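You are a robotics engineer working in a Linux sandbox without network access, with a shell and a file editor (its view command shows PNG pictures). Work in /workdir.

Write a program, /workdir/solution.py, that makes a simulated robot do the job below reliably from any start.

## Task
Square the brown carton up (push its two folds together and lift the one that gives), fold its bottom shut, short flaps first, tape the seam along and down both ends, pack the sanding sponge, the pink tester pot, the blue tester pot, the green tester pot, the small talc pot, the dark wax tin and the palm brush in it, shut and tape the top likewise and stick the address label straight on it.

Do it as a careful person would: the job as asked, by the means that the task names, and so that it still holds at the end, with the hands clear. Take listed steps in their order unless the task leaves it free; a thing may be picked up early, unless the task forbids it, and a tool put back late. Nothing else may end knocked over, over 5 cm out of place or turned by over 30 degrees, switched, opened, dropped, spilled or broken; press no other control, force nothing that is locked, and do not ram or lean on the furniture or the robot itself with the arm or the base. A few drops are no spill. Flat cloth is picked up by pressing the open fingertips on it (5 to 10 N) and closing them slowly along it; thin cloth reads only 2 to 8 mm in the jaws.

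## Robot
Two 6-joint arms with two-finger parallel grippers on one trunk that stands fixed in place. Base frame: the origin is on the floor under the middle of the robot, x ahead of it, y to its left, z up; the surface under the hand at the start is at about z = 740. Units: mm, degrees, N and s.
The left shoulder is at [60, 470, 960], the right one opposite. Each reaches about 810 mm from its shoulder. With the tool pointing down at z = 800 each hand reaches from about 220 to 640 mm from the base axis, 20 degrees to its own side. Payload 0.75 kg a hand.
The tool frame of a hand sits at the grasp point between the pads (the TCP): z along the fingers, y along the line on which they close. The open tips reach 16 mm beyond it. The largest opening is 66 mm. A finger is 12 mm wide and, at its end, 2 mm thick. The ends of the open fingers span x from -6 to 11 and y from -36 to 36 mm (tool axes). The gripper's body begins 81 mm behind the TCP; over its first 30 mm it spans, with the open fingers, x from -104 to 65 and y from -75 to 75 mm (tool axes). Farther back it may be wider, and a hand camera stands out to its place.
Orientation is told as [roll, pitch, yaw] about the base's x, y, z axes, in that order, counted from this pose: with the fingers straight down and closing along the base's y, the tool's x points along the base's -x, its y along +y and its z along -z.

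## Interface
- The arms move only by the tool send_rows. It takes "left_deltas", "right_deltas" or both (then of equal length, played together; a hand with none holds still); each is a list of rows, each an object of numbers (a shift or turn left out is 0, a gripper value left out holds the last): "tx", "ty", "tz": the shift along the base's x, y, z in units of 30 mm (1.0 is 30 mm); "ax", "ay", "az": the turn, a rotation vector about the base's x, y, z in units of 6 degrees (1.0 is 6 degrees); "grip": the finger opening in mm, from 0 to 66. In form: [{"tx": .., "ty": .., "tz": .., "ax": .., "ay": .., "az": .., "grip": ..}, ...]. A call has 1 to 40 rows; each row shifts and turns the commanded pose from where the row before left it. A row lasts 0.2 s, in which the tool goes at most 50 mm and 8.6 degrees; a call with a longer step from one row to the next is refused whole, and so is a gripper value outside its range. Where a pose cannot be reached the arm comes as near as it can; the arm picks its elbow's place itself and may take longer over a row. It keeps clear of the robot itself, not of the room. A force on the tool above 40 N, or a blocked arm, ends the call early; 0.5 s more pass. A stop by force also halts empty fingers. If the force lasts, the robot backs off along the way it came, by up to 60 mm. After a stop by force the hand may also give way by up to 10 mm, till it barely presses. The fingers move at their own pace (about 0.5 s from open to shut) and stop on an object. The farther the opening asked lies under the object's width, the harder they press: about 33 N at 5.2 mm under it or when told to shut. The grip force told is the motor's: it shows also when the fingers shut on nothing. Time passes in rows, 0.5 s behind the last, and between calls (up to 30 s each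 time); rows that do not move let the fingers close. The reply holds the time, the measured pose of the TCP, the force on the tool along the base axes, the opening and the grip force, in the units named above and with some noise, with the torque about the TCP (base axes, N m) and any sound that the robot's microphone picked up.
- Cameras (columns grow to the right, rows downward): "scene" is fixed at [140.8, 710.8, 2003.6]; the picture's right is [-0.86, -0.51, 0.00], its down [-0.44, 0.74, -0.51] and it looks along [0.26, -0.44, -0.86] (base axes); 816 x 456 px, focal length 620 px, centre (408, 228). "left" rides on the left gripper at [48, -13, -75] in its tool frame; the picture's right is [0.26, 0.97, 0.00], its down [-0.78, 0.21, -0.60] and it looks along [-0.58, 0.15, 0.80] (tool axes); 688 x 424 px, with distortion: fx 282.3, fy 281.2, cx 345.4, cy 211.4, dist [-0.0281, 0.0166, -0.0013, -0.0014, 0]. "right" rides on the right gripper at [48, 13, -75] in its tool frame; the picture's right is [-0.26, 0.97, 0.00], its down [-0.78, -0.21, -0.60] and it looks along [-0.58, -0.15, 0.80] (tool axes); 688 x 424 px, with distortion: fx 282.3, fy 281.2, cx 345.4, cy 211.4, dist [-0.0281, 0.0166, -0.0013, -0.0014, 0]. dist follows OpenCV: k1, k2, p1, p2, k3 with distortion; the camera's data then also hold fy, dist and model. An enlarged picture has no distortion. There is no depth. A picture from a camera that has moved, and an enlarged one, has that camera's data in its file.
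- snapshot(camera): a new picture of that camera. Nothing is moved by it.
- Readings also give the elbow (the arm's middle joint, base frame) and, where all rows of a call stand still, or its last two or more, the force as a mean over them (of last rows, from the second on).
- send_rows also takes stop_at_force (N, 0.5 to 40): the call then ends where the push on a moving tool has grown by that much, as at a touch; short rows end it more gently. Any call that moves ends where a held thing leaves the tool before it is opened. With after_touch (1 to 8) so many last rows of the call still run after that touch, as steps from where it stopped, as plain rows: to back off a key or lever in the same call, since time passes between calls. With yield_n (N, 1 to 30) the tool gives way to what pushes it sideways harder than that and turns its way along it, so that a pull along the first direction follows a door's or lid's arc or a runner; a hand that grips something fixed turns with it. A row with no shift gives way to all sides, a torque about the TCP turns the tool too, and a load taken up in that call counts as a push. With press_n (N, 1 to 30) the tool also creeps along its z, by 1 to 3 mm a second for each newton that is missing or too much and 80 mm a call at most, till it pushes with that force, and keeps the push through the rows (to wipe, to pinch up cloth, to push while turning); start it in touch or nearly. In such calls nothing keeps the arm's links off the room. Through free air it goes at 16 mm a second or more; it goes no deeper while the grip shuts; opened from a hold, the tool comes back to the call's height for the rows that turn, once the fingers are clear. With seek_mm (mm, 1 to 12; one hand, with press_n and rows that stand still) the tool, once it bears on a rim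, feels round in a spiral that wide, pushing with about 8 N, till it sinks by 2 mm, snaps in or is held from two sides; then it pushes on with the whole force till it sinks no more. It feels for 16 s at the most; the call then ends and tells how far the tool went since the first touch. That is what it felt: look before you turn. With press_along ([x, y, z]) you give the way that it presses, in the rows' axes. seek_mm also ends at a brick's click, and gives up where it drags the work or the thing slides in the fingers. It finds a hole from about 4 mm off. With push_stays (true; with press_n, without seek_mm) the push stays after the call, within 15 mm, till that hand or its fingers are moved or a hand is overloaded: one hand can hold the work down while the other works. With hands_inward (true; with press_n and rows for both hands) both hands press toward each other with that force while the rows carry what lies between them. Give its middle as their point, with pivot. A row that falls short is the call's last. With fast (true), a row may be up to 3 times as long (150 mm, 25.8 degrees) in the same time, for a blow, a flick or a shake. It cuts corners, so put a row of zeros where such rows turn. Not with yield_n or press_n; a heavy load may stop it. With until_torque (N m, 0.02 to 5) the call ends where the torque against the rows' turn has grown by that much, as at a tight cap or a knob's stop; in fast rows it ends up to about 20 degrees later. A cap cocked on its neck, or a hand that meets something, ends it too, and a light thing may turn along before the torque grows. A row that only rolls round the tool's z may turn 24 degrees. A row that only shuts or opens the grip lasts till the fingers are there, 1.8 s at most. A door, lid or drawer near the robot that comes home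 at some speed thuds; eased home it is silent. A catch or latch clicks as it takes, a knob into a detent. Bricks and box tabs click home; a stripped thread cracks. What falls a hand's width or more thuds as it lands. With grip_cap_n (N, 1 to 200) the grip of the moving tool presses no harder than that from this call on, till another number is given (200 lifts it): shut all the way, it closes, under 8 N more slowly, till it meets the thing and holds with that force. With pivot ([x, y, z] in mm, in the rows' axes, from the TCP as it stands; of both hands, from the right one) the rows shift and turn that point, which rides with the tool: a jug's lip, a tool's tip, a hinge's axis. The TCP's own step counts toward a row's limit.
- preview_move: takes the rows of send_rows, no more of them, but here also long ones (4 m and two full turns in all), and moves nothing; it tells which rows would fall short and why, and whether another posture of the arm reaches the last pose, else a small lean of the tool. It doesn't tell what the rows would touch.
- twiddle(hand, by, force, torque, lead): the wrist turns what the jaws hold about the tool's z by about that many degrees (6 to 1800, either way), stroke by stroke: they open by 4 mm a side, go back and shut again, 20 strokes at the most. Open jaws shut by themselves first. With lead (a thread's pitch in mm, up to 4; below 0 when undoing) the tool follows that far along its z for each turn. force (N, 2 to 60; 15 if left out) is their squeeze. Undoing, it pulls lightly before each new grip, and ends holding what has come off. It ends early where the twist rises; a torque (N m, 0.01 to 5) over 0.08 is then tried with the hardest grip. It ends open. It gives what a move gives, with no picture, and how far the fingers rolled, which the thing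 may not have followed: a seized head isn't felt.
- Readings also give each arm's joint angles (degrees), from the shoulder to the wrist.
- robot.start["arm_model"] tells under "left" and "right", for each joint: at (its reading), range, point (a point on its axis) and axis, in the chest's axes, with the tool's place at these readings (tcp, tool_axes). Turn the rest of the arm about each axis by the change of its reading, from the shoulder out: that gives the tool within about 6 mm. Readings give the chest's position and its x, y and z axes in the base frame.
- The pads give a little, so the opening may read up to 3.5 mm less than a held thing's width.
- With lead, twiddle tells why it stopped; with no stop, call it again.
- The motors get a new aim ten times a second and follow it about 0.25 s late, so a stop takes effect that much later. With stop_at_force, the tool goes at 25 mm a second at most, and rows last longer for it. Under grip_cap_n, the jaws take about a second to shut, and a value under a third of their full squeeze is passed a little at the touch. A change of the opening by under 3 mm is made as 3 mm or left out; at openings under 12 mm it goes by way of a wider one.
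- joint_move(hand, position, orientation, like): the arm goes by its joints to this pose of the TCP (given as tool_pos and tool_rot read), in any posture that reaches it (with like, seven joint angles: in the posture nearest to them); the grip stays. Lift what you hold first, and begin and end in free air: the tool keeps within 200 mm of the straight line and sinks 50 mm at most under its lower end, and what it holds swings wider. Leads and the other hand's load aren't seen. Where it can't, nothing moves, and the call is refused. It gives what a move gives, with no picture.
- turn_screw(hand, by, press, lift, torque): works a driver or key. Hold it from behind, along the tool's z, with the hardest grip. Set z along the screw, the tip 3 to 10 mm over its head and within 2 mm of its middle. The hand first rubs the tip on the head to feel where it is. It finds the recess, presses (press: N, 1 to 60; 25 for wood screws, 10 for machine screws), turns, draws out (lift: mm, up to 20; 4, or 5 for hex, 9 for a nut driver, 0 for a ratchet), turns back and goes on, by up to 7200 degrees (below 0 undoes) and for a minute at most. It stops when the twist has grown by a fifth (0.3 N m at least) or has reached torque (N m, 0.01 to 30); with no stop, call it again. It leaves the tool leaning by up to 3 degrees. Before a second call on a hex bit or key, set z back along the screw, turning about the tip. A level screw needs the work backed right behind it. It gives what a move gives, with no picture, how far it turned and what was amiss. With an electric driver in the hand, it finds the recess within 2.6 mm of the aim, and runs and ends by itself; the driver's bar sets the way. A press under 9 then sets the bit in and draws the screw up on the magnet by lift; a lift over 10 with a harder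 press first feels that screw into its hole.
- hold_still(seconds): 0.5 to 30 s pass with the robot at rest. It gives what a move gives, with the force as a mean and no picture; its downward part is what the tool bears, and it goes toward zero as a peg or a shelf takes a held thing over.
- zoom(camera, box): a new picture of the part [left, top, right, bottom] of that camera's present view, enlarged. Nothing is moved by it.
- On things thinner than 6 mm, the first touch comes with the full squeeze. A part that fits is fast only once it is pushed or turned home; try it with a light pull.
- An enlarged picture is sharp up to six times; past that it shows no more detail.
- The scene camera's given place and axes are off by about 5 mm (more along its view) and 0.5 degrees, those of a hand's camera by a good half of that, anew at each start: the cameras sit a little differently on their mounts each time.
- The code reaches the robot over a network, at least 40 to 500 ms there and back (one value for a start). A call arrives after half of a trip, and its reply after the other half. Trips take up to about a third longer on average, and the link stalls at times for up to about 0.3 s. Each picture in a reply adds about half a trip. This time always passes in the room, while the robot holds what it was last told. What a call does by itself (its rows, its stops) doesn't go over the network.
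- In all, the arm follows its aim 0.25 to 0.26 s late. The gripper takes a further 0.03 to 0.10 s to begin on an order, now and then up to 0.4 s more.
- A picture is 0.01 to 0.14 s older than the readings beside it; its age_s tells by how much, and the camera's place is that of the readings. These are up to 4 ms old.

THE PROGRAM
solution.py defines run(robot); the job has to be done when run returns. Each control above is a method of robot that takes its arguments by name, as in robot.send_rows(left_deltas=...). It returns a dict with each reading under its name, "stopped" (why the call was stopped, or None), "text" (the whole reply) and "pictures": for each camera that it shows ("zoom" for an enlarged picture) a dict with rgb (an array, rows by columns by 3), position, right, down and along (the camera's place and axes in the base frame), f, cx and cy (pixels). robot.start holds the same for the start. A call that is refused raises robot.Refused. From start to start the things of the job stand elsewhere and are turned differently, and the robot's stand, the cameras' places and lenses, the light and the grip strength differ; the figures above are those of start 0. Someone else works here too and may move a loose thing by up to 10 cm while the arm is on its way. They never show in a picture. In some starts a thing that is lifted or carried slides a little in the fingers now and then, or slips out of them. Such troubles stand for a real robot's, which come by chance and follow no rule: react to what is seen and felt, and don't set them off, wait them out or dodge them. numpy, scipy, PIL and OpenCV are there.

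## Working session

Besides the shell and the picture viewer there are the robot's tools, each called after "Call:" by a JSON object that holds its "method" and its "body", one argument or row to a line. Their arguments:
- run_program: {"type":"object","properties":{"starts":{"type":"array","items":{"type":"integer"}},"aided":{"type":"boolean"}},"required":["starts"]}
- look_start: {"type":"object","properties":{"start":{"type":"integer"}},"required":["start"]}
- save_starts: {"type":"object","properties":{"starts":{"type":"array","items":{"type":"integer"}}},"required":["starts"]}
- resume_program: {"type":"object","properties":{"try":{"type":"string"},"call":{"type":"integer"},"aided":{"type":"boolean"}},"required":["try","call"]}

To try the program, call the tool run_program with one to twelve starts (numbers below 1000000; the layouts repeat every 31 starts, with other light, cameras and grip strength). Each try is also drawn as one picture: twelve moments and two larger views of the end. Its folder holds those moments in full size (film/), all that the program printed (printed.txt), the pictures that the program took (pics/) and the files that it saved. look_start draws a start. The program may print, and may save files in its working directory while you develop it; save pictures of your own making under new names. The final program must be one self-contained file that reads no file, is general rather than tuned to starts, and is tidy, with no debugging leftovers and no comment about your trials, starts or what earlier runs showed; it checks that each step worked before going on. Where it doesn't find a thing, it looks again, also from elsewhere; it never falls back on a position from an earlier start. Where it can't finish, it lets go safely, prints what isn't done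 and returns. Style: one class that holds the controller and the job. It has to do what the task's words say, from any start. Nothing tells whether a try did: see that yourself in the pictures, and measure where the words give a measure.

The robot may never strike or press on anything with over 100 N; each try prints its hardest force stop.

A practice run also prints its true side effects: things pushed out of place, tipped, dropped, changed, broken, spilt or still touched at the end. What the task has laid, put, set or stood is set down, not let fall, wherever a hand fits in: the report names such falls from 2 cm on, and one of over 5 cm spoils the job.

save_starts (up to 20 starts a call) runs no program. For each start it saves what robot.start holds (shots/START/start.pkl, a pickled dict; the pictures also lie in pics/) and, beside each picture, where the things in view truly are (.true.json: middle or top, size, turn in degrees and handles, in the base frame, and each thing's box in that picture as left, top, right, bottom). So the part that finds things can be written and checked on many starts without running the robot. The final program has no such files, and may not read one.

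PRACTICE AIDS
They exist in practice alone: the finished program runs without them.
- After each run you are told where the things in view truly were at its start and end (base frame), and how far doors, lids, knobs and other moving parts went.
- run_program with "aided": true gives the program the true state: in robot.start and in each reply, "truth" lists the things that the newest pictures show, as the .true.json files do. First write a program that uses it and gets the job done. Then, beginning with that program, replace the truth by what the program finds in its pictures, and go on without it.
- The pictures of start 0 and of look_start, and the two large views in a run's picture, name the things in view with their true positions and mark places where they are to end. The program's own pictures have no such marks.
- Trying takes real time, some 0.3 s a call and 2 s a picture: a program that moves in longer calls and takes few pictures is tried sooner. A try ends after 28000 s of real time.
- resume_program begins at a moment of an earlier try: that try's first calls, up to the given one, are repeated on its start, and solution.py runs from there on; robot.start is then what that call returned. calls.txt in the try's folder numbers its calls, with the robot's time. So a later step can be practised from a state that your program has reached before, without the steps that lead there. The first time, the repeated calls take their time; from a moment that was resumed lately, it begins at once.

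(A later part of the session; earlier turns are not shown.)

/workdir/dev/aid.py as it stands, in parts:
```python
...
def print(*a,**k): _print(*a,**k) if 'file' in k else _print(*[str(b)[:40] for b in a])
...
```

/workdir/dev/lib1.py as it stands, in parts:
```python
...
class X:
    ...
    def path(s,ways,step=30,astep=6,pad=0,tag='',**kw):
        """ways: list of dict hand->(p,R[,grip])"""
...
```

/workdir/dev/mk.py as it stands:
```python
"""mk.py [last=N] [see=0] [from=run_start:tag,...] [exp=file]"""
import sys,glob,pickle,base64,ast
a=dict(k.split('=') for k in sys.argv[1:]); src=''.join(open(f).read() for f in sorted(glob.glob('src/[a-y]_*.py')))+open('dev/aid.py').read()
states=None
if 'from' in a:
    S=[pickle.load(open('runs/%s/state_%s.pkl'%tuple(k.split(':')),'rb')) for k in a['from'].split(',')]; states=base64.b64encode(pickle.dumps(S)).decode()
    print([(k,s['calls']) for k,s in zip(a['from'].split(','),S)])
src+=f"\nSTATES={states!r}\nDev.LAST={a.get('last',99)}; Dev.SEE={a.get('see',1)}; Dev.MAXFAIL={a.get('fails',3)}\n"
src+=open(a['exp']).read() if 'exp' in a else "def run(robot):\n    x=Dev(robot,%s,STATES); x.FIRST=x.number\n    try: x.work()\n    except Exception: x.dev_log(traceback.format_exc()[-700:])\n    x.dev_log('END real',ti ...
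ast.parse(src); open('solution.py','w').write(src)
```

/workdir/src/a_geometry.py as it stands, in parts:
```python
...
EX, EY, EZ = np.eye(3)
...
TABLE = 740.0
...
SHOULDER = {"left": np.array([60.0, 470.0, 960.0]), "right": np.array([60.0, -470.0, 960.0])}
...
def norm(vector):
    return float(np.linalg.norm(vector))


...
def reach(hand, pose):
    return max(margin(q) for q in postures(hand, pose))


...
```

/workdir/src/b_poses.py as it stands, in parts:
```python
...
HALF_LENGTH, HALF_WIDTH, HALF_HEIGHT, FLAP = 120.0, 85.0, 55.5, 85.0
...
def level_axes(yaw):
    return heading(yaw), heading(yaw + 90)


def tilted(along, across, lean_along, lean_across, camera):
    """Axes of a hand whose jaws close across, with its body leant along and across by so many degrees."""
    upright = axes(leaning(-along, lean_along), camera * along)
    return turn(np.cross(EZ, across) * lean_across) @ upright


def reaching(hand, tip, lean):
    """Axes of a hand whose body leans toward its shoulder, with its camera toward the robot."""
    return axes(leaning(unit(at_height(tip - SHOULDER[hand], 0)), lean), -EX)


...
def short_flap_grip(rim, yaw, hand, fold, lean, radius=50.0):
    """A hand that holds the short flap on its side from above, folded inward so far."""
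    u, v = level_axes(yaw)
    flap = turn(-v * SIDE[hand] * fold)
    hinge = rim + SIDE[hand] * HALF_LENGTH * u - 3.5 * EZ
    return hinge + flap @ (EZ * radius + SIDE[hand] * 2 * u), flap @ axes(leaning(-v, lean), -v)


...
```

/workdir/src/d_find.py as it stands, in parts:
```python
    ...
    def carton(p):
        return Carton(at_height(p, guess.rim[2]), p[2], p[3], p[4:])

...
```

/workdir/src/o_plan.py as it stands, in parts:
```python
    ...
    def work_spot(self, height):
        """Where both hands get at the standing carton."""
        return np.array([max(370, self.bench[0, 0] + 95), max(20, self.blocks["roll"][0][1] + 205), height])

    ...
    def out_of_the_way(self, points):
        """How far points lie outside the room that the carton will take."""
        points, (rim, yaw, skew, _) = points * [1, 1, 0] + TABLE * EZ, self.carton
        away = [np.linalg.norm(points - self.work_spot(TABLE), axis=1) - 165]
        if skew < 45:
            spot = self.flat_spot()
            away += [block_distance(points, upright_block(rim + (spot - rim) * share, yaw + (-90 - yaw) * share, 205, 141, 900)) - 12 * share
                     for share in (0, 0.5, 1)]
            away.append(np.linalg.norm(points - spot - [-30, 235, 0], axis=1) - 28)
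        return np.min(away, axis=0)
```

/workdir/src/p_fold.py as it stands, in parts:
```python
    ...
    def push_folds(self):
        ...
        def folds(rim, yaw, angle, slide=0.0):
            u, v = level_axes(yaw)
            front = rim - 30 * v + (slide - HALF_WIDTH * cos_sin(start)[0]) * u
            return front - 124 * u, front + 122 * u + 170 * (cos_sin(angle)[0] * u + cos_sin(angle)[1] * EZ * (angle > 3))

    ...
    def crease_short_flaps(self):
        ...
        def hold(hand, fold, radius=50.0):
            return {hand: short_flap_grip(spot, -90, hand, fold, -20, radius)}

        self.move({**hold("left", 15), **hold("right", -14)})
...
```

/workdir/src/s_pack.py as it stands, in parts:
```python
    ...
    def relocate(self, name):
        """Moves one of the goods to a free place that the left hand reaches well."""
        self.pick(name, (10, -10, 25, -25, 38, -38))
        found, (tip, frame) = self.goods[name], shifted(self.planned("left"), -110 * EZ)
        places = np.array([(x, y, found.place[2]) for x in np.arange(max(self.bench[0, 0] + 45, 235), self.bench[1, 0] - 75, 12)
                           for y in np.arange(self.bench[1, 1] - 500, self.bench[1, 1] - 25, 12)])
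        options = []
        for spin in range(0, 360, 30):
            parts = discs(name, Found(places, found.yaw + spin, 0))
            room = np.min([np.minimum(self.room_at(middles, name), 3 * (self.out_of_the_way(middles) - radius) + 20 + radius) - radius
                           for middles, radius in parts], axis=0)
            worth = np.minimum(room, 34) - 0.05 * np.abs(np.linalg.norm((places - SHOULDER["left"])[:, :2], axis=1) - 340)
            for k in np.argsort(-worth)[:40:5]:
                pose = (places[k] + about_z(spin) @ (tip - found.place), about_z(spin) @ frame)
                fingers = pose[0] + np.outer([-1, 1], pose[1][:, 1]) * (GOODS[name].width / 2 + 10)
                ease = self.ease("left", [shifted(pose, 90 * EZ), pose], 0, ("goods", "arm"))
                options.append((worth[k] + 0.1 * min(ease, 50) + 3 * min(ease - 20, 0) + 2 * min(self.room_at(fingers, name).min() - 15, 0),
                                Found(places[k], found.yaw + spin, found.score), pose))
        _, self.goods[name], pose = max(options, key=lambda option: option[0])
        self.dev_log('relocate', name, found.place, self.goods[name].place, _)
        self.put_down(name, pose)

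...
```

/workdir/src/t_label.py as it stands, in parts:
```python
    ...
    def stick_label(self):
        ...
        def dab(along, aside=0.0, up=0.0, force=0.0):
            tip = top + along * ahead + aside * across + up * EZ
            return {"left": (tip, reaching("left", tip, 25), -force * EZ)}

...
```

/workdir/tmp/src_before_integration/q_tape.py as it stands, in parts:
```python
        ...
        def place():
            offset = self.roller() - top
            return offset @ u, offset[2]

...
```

```bash
cd /workdir; rm -rf tmp/f0 tmp/f4 tmp/f6 tmp/f19; (timeout 200 python3 dev/fake.py 0 2>&1 | grep -v taped | cut -c1-260 > tmp/o0.txt &); timeout 200 python3 dev/fake.py 19 2>&1 | cut -c1-260 > tmp/o19.txt; sleep 5; cat tmp/o0.txt tmp/o19.txt; python3 dev/lay.py | head -40
```

```text
0 0 find the; 91.1 1 square t;  103 relocate sanding sponge [517. 231. 765.] [533.5 249.2 765. ] 27.557979871381416
 123 relocate palm brush [426. 249. 783.] [341.5 237.2 783. ] 37.73688265328548
194.2 2 stand it;  194 tilt 36 10.877543677977748
224.2 3 crease t;  244   !! limit right [ 64.   59.7  17.  -42.3 122.6  39.4] ['persist', 'persist', 'crease_short_flaps', 'move']
257.8 4 shut and;  308 taping spot 420 -50 -35 30.61223509784173
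 308   !! limit left [ 38.5  47.4  17.   15.9 102.4 -46.3] ['shut_long_flaps', 'approach', 'swing', 'glide']
457.4 5 turn the; 500.2 6 spread t; 543.0 7 pack the; 578.4 8 pack the; 610.2 9 pack the; 640.2 10 pack th; 671.8 11 pack th; 702.4 12 pack th; 736.2 13 pack th; 771.6 14 make ro; 790.7 15 shut an;  842 taping spot 420 -90 -40 4.561935979545865
996.7 16 stick t; 1005 label plan (-15, -40.0) 21.574122748519926
1034   !! limit left [56.6 61.6 17.   0.  76.5 59.1] ['persist', 'stick_label', 'swing', 'glide']
1037   !! limit left [56.6 62.1 17.   0.  75.9 59.1] ['persist', 'persist', 'stick_label', 'move']
1057   !! limit left [56.6 67.  17.   0.  71.  59.1] ['persist', 'persist', 'stick_label', 'move']
1080   !! limit left [54.4 65.2 17.   0.  72.8 57. ] ['persist', 'persist', 'stick_label', 'move']
1084   !! limit left [54.8 65.3 17.  -0.  72.7 57.4] ['persist', 'persist', 'stick_label', 'move']
END 1105.5 calls 480 pics 119 cpu 7.331941786
0 0 find the; 94.5 1 square t;  107 relocate sanding sponge [485. 250. 765.] [403.  465.2 765. ] 38.84832899522731
 132 relocate pink tester pot [224. 267. 784.] [319.  525.2 784. ] 34.80712917159519
 155 relocate dark wax tin [324. 304. 766.] [247.  477.2 766. ] 28.566240617940643
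237.1 2 stand it;  237 tilt 52 -29.542706720115348
 247   !! limit right [ 32.2  53.   30.2  49.6 128.2  43.2] ['persist', 'persist', 'stand', 'move']
 253   !! limit right [ 32.2  52.8  31.4  49.  127.6  42.3] ['persist', 'stand', 'lower_carton', 'move']
266.1 3 crease t;  286   !! limit right [ 66.3  60.5  17.  -44.  125.4  39.5] ['persist', 'persist', 'crease_short_flaps', 'move']
298.9 4 shut and;  348 taping spot 360 -20 -30 23.616623488767857
 495 taped True ['rip', 'rip', 'rip', 'rip', 'rip', 'rip', 'rip', 'rip', 'rip', 'rip', 'rip', 'rip', 'rip', 'rip', 'rip', 'rip', 'rip', 'rip', 'rip', 'rip', 'rip', 'rip', 'rip', 'rip', 'rip', 'rip', 'rip', 'rip', 'rip', 'rip', 'rip', 'rip', 'rip', 'rip', 'rip'
502.5 5 turn the; 545.3 6 spread t; 588.7 7 pack the; 630.3 8 pack the; 663.5 9 pack the; 703.5 10 pack th;  704   !! limit left [ 38.1  71.6  17.   31.3  68.9 -57.4] ['relocate', 'pick', 'swing', 'glide']
 707   !! limit left [ 39.9  74.3  17.   31.2  65.6 -57.4] ['pack', 'relocate', 'pick', 'move']
 708   !! limit left [ 39.9  75.7  17.   31.6  64.4 -58.2] ['pack', 'relocate', 'pick', 'move']
 709   !! limit left [ 39.9  78.2  17.   32.2  62.3 -59.6] ['pack', 'relocate', 'pick', 'move']
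 712   !! limit left [ 39.9  75.3  18.5  31.9  63.4 -58.8] ['relocate', 'pick', 'shift', 'move']
 714 relocate green tester pot [542. -66. 784.] [403.  441.2 784. ] 38.39691340707041
763.4 11 pack th;  775 relocate small talc pot [223. 360. 784.] [403.  477.2 784. ] 38.84620964685945
813.7 12 pack th; 847.1 13 pack th; 882.9 14 make ro; 900.6 15 shut an;  949 taping spot 420 -90 -40 4.561935979545865
1096 taped True ['rip', 'rip', 'rip', 'rip', 'rip', 'rip', 'rip', 'rip', 'rip', 'rip', 'rip', 'rip', 'rip', 'rip', 'rip', 'rip', 'rip', 'rip', 'rip', 'rip', 'rip', 'rip', 'rip', 'rip', 'rip', 'rip', 'rip', 'rip', 'rip', 'rip', 'rip', 'rip', 'rip', 'rip', 'rip'
1103.0 16 stick t; 1111 label plan (45, 140.0) -29.317020609530232
1176   !! limit left [56.7 65.1 17.   0.  72.9 59.2] ['persist', 'persist', 'stick_label', 'move']
1180   !! limit left [56.1 65.5 17.   0.  72.5 58.7] ['persist', 'persist', 'stick_label', 'move']
1185   !! limit left [55.9 65.9 17.  -0.  72.1 58.5] ['persist', 'persist', 'stick_label', 'move']
1189   !! limit left [58.  65.7 17.  -0.  72.3 60.5] ['persist', 'persist', 'stick_label', 'move']
1207   !! limit left [54.5 65.1 17.   0.  72.9 57.1] ['persist', 'persist', 'stick_label', 'move']
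1211   !! limit left [53.7 63.9 17.   0.  74.2 56.4] ['persist', 'stick_label', 'shift', 'move']
END 1219.0 calls 519 pics 122 cpu 7.576534291
```

```bash
cd /workdir; cat tmp/plan.py; cat > tmp/far.py <<'E'
import sys; sys.path.insert(0,'dev'); ns={}; exec(open('tmp/plan.py').read().split("if __name__")[0],ns); import numpy as np
for S in range(20):
    p=ns['P'](S)
    print(S,'cart',p.carton.rim[:2].round(),'roll',p.blocks['roll'][0][:2].round(),'lab',p.label.place[:2].round(),round(p.label.yaw),'leaf',p.leaflet.place[:2].round(),[(n.split()[0],f.place[:2].round().astype(int).tolist(),int(np.hypot(f.place[0]-60,f.place[1]-470))) for n,f in p.goods.items() if np.hypot(f.place[0]-60,f.place[1]-470)>560 or f.place[1]<150], len(p.goods))
E
python3 tmp/far.py
```

```text
import sys,glob,time; sys.path.insert(0,'dev')
exec(open('dev/V.py').read().split('def draw')[0].replace('[a-l]','[a-y]')); import json
def truth(s):
    T={}
    for f in glob.glob(f'shots/{s}/pics/*.true.json'):
        for t in json.load(open(f))['things']: T[t['name']]=t
    return T
class P(CartonPacker):
    def __init__(s,S):
        T=truth(S); s.goal={h:postures(h,(np.array([280.0,-SIDE[h]*620,1090.0]),axes(leaning(EX,15),-EX)))[0] for h in HANDS}; s.carried={h:[] for h in HANDS}; s.gun_hold=GUN_HOLD
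        s.blocks={"deck":DECK}; G=np.array(T['red tape gun']['centre'],float) if 'red tape gun' in T else at_height(T['address label']['centre'],769)+[-58,139,0]
        s.note_gun(Found(at_height(G+[141,-45,0],771),2,1)); roll=s.blocks['roll'][0]
        s.label=Found(np.array(T['address label']['centre'],float),0,1); s.blocks["feeder"]=upright_block(s.label.place+25*EX,0,65,60,815)
        foot=at_height(G+[170,550,0],TABLE); slope=about_y(27); s.leaflet=Found(foot,0,1)
        s.bench=np.array([[roll[0]-248,roll[1]+50],[foot[0],roll[1]+820]]); s.blocks["leaflet"]=(foot+slope@[100,290,150],slope,np.array([100,500,150.0]))
        s.blocks["sill"]=upright_block(roll+427*EX,0,200,1200,815); s.blocks["back"]=upright_block(roll+517*EX,0,200,1200,2000)
        s.goods={k:Found(at_height(T[k]['centre'],TABLE+GOODS[k].height),T[k]['yaw'],1) for k in GOODS if k in T}
        i=T['brown carton inside']; u,v=level_axes(i['yaw']); s.expect(Carton(at_height(np.array(i['top'])+49.5*v+85*u,LYING),i['yaw'],2,np.zeros(4))); s.G=G; s.has='red tape gun' in T
    def dev_log(s,*a): s.said=a
if __name__=='__main__':
  for S in range(20):
    p=P(S); t=time.time(); n=[k.split()[0] for k in p.goods if min(p.out_of_the_way(m[None])[0]-r for m,r in discs(k,p.goods[k]))<0]
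    out=[S,p.has,p.G[:2],'flat',p.carton.rim[:2].round(),p.flat_spot()[:2].round(),n]
    p.goods={}
    for H in (INVERTED,UPRIGHT): sp,yaw=p.taping_spot(H); out.append(np.round(p.said[1:]))
    p.expect(Carton(sp,yaw,90,np.full(4,90.))); p.label_plan(); print(*out,np.round([*p.said[1],p.said[2]]),round(time.time()-t,1))
0 cart [475. -44.] roll [ 544. -311.] lab [ 571. -461.] 0 leaf [683. 228.] [] 7
1 cart [408. -74.] roll [ 409. -362.] lab [ 436. -512.] 0 leaf [548. 177.] [] 7
2 cart [362. -84.] roll [ 424. -362.] lab [ 451. -512.] 0 leaf [563. 177.] [] 7
3 cart [424.  24.] roll [ 444. -261.] lab [ 471. -411.] 0 leaf [583. 278.] [('green', [240, 81], 428)] 7
4 cart [367. -46.] roll [ 417. -313.] lab [ 444. -463.] 0 leaf [556. 226.] [('blue', [547, 151], 582)] 7
5 cart [421.  58.] roll [ 470. -216.] lab [ 497. -366.] 0 leaf [609. 323.] [] 7
6 cart [320. -92.] roll [ 420. -367.] lab [ 447. -517.] 0 leaf [559. 172.] [] 7
7 cart [364. 117.] roll [ 445. -160.] lab [ 472. -310.] 0 leaf [584. 379.] [] 7
8 cart [390.  61.] roll [ 445. -210.] lab [ 472. -360.] 0 leaf [584. 329.] [] 7
9 cart [431.  57.] roll [ 491. -219.] lab [ 518. -369.] 0 leaf [630. 320.] [] 7
10 cart [407.  18.] roll [ 505. -271.] lab [ 532. -421.] 0 leaf [644. 268.] [] 7
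11 cart [423. -57.] roll [ 503. -316.] lab [ 530. -466.] 0 leaf [642. 223.] [('sanding', [585, 229], 577), ('palm', [653, 337], 607)] 7
12 cart [440.  55.] roll [ 517. -212.] lab [ 544. -362.] 0 leaf [656. 327.] [] 7
13 cart [496.  70.] roll [ 545. -210.] lab [ 572. -360.] 0 leaf [684. 329.] [('sanding', [635, 355], 586)] 7
14 cart [446.  70.] roll [ 495. -210.] lab [ 522. -360.] 0 leaf [634. 329.] [] 7
15 cart [431.  60.] roll [ 517. -222.] lab [ 544. -372.] 0 leaf [656. 317.] [] 7
16 cart [458. -51.] roll [ 492. -315.] lab [ 519. -465.] 0 leaf [631. 224.] [('palm', [593, 203], 596)] 7
17 cart [328.  16.] roll [ 460. -264.] lab [ 487. -414.] 0 leaf [599. 275.] [] 7
18 cart [425. -34.] roll [ 446. -318.] lab [ 473. -468.] 0 leaf [585. 221.] [] 6
19 cart [301.  -1.] roll [ 374. -263.] lab [ 401. -413.] 0 leaf [513. 276.] [('green', [542, -66], 720)] 7
```

```bash
cd /workdir; python3 - <<'E'
import re
def sub(f,a,b,n=1):
    s=open(f).read(); assert s.count(a)>=1,(f,a); open(f,'w').write(s.replace(a,b) if n==0 else s.replace(a,b,n))
sub('src/p_fold.py','''            return {hand: short_flap_grip(spot, -90, hand, fold, -20, radius)}
''','''            return {hand: short_flap_grip(spot, -90, hand, fold, -20 - 0.4 * max(fold - 10, 0) * (hand == "right"), radius)}
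''')
sub('src/p_fold.py','''            u, v = level_axes(yaw)
            return {"left": (rim + (HALF_WIDTH + out * splays[1]) * v - 45 * u + radius * EZ, tilted(-u, v, 20, 0, 1)),''','''            (u, v), lean = level_axes(yaw), 20 + 0.2 * (radius - 32)
            return {"left": (rim + (HALF_WIDTH + out * splays[1]) * v - 45 * u + radius * EZ, tilted(-u, v, lean, 0, 1)),''')
sub('src/t_label.py','reaching("left", tip, 25)','reaching("left", tip, 42)')
sub('src/s_pack.py','(10, -10, 25, -25, 38, -38)','(10, -10, 25, -25, 38, -38, 50, -50)')
sub('src/o_plan.py','''        away = [np.linalg.norm(points - self.work_spot(TABLE), axis=1) - 165]''','''        away = [np.linalg.norm(points - self.work_spot(TABLE), axis=1) - 165, 660 - np.linalg.norm((points - SHOULDER["left"])[:, :2], axis=1)]''')
sub('src/o_plan.py','lie outside the room that the carton will take.','lie outside the room that the carton will take, and within the left hand\'s reach.')
E
python3 dev/mk.py sec=1700; (timeout 200 python3 dev/fake.py 0 2>&1 | grep -v taped | cut -c1-260 > tmp/o0.txt &); timeout 200 python3 dev/fake.py 19 2>&1 | grep -v taped| cut -c1-260 > tmp/o19.txt; sleep 2; cat tmp/o0.txt tmp/o19.txt
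```

```text
0 0 find the; 91.1 1 square t;  103 relocate sanding sponge [517. 231. 765.] [533.5 249.2 765. ] 27.557979871381416
 123 relocate palm brush [426. 249. 783.] [341.5 237.2 783. ] 37.73688265328548
194.2 2 stand it;  194 tilt 36 10.877543677977748
224.2 3 crease t; 258.0 4 shut and;  308 taping spot 420 -50 -35 30.61223509784173
458.4 5 turn the; 501.2 6 spread t; 544.0 7 pack the; 579.4 8 pack the; 611.2 9 pack the; 641.2 10 pack th; 672.8 11 pack th; 703.4 12 pack th; 737.2 13 pack th; 772.6 14 make ro; 791.7 15 shut an;  844 taping spot 420 -90 -40 4.561935979545865
997.7 16 stick t; 1006 label plan (-15, -40.0) 21.574122748519926
END 1105.3 calls 479 pics 119 cpu 7.410087946
0 0 find the; 94.5 1 square t;  107 relocate sanding sponge [485. 250. 765.] [403.  465.2 765. ] 38.84832899522731
 132 relocate pink tester pot [224. 267. 784.] [319.  525.2 784. ] 34.80712917159519
 156 relocate green tester pot [542. -66. 784.] [451.  285.2 784. ] 28.27414681594709
 182 relocate dark wax tin [324. 304. 766.] [247.  477.2 766. ] 28.566240617940643
264.4 2 stand it;  264 tilt 52 -29.542706720115348
 275   !! limit right [ 32.2  53.   30.2  49.6 128.2  43.2] ['persist', 'persist', 'stand', 'move']
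 281   !! limit right [ 32.2  52.8  31.4  49.  127.6  42.3] ['persist', 'stand', 'lower_carton', 'move']
293.4 3 crease t; 326.6 4 shut and;  376 taping spot 390 -50 -30 37.46118482093381
530.8 5 turn the; 573.6 6 spread t; 617.0 7 pack the; 658.6 8 pack the; 691.8 9 pack the; 731.8 10 pack th; 763.8 11 pack th;  775 relocate small talc pot [223. 360. 784.] [403.  477.2 784. ] 38.84620964685945
814.1 12 pack th; 847.5 13 pack th; 883.3 14 make ro; 901.0 15 shut an;  949 taping spot 420 -90 -40 4.561935979545865
1103.4 16 stick t; 1111 label plan (45, 140.0) -29.317020609530232
1211   !! limit left [53.7 58.8 17.  -0.  62.2 61.4] ['persist', 'stick_label', 'shift', 'move']
END 1219.2 calls 519 pics 122 cpu 7.581694786
```

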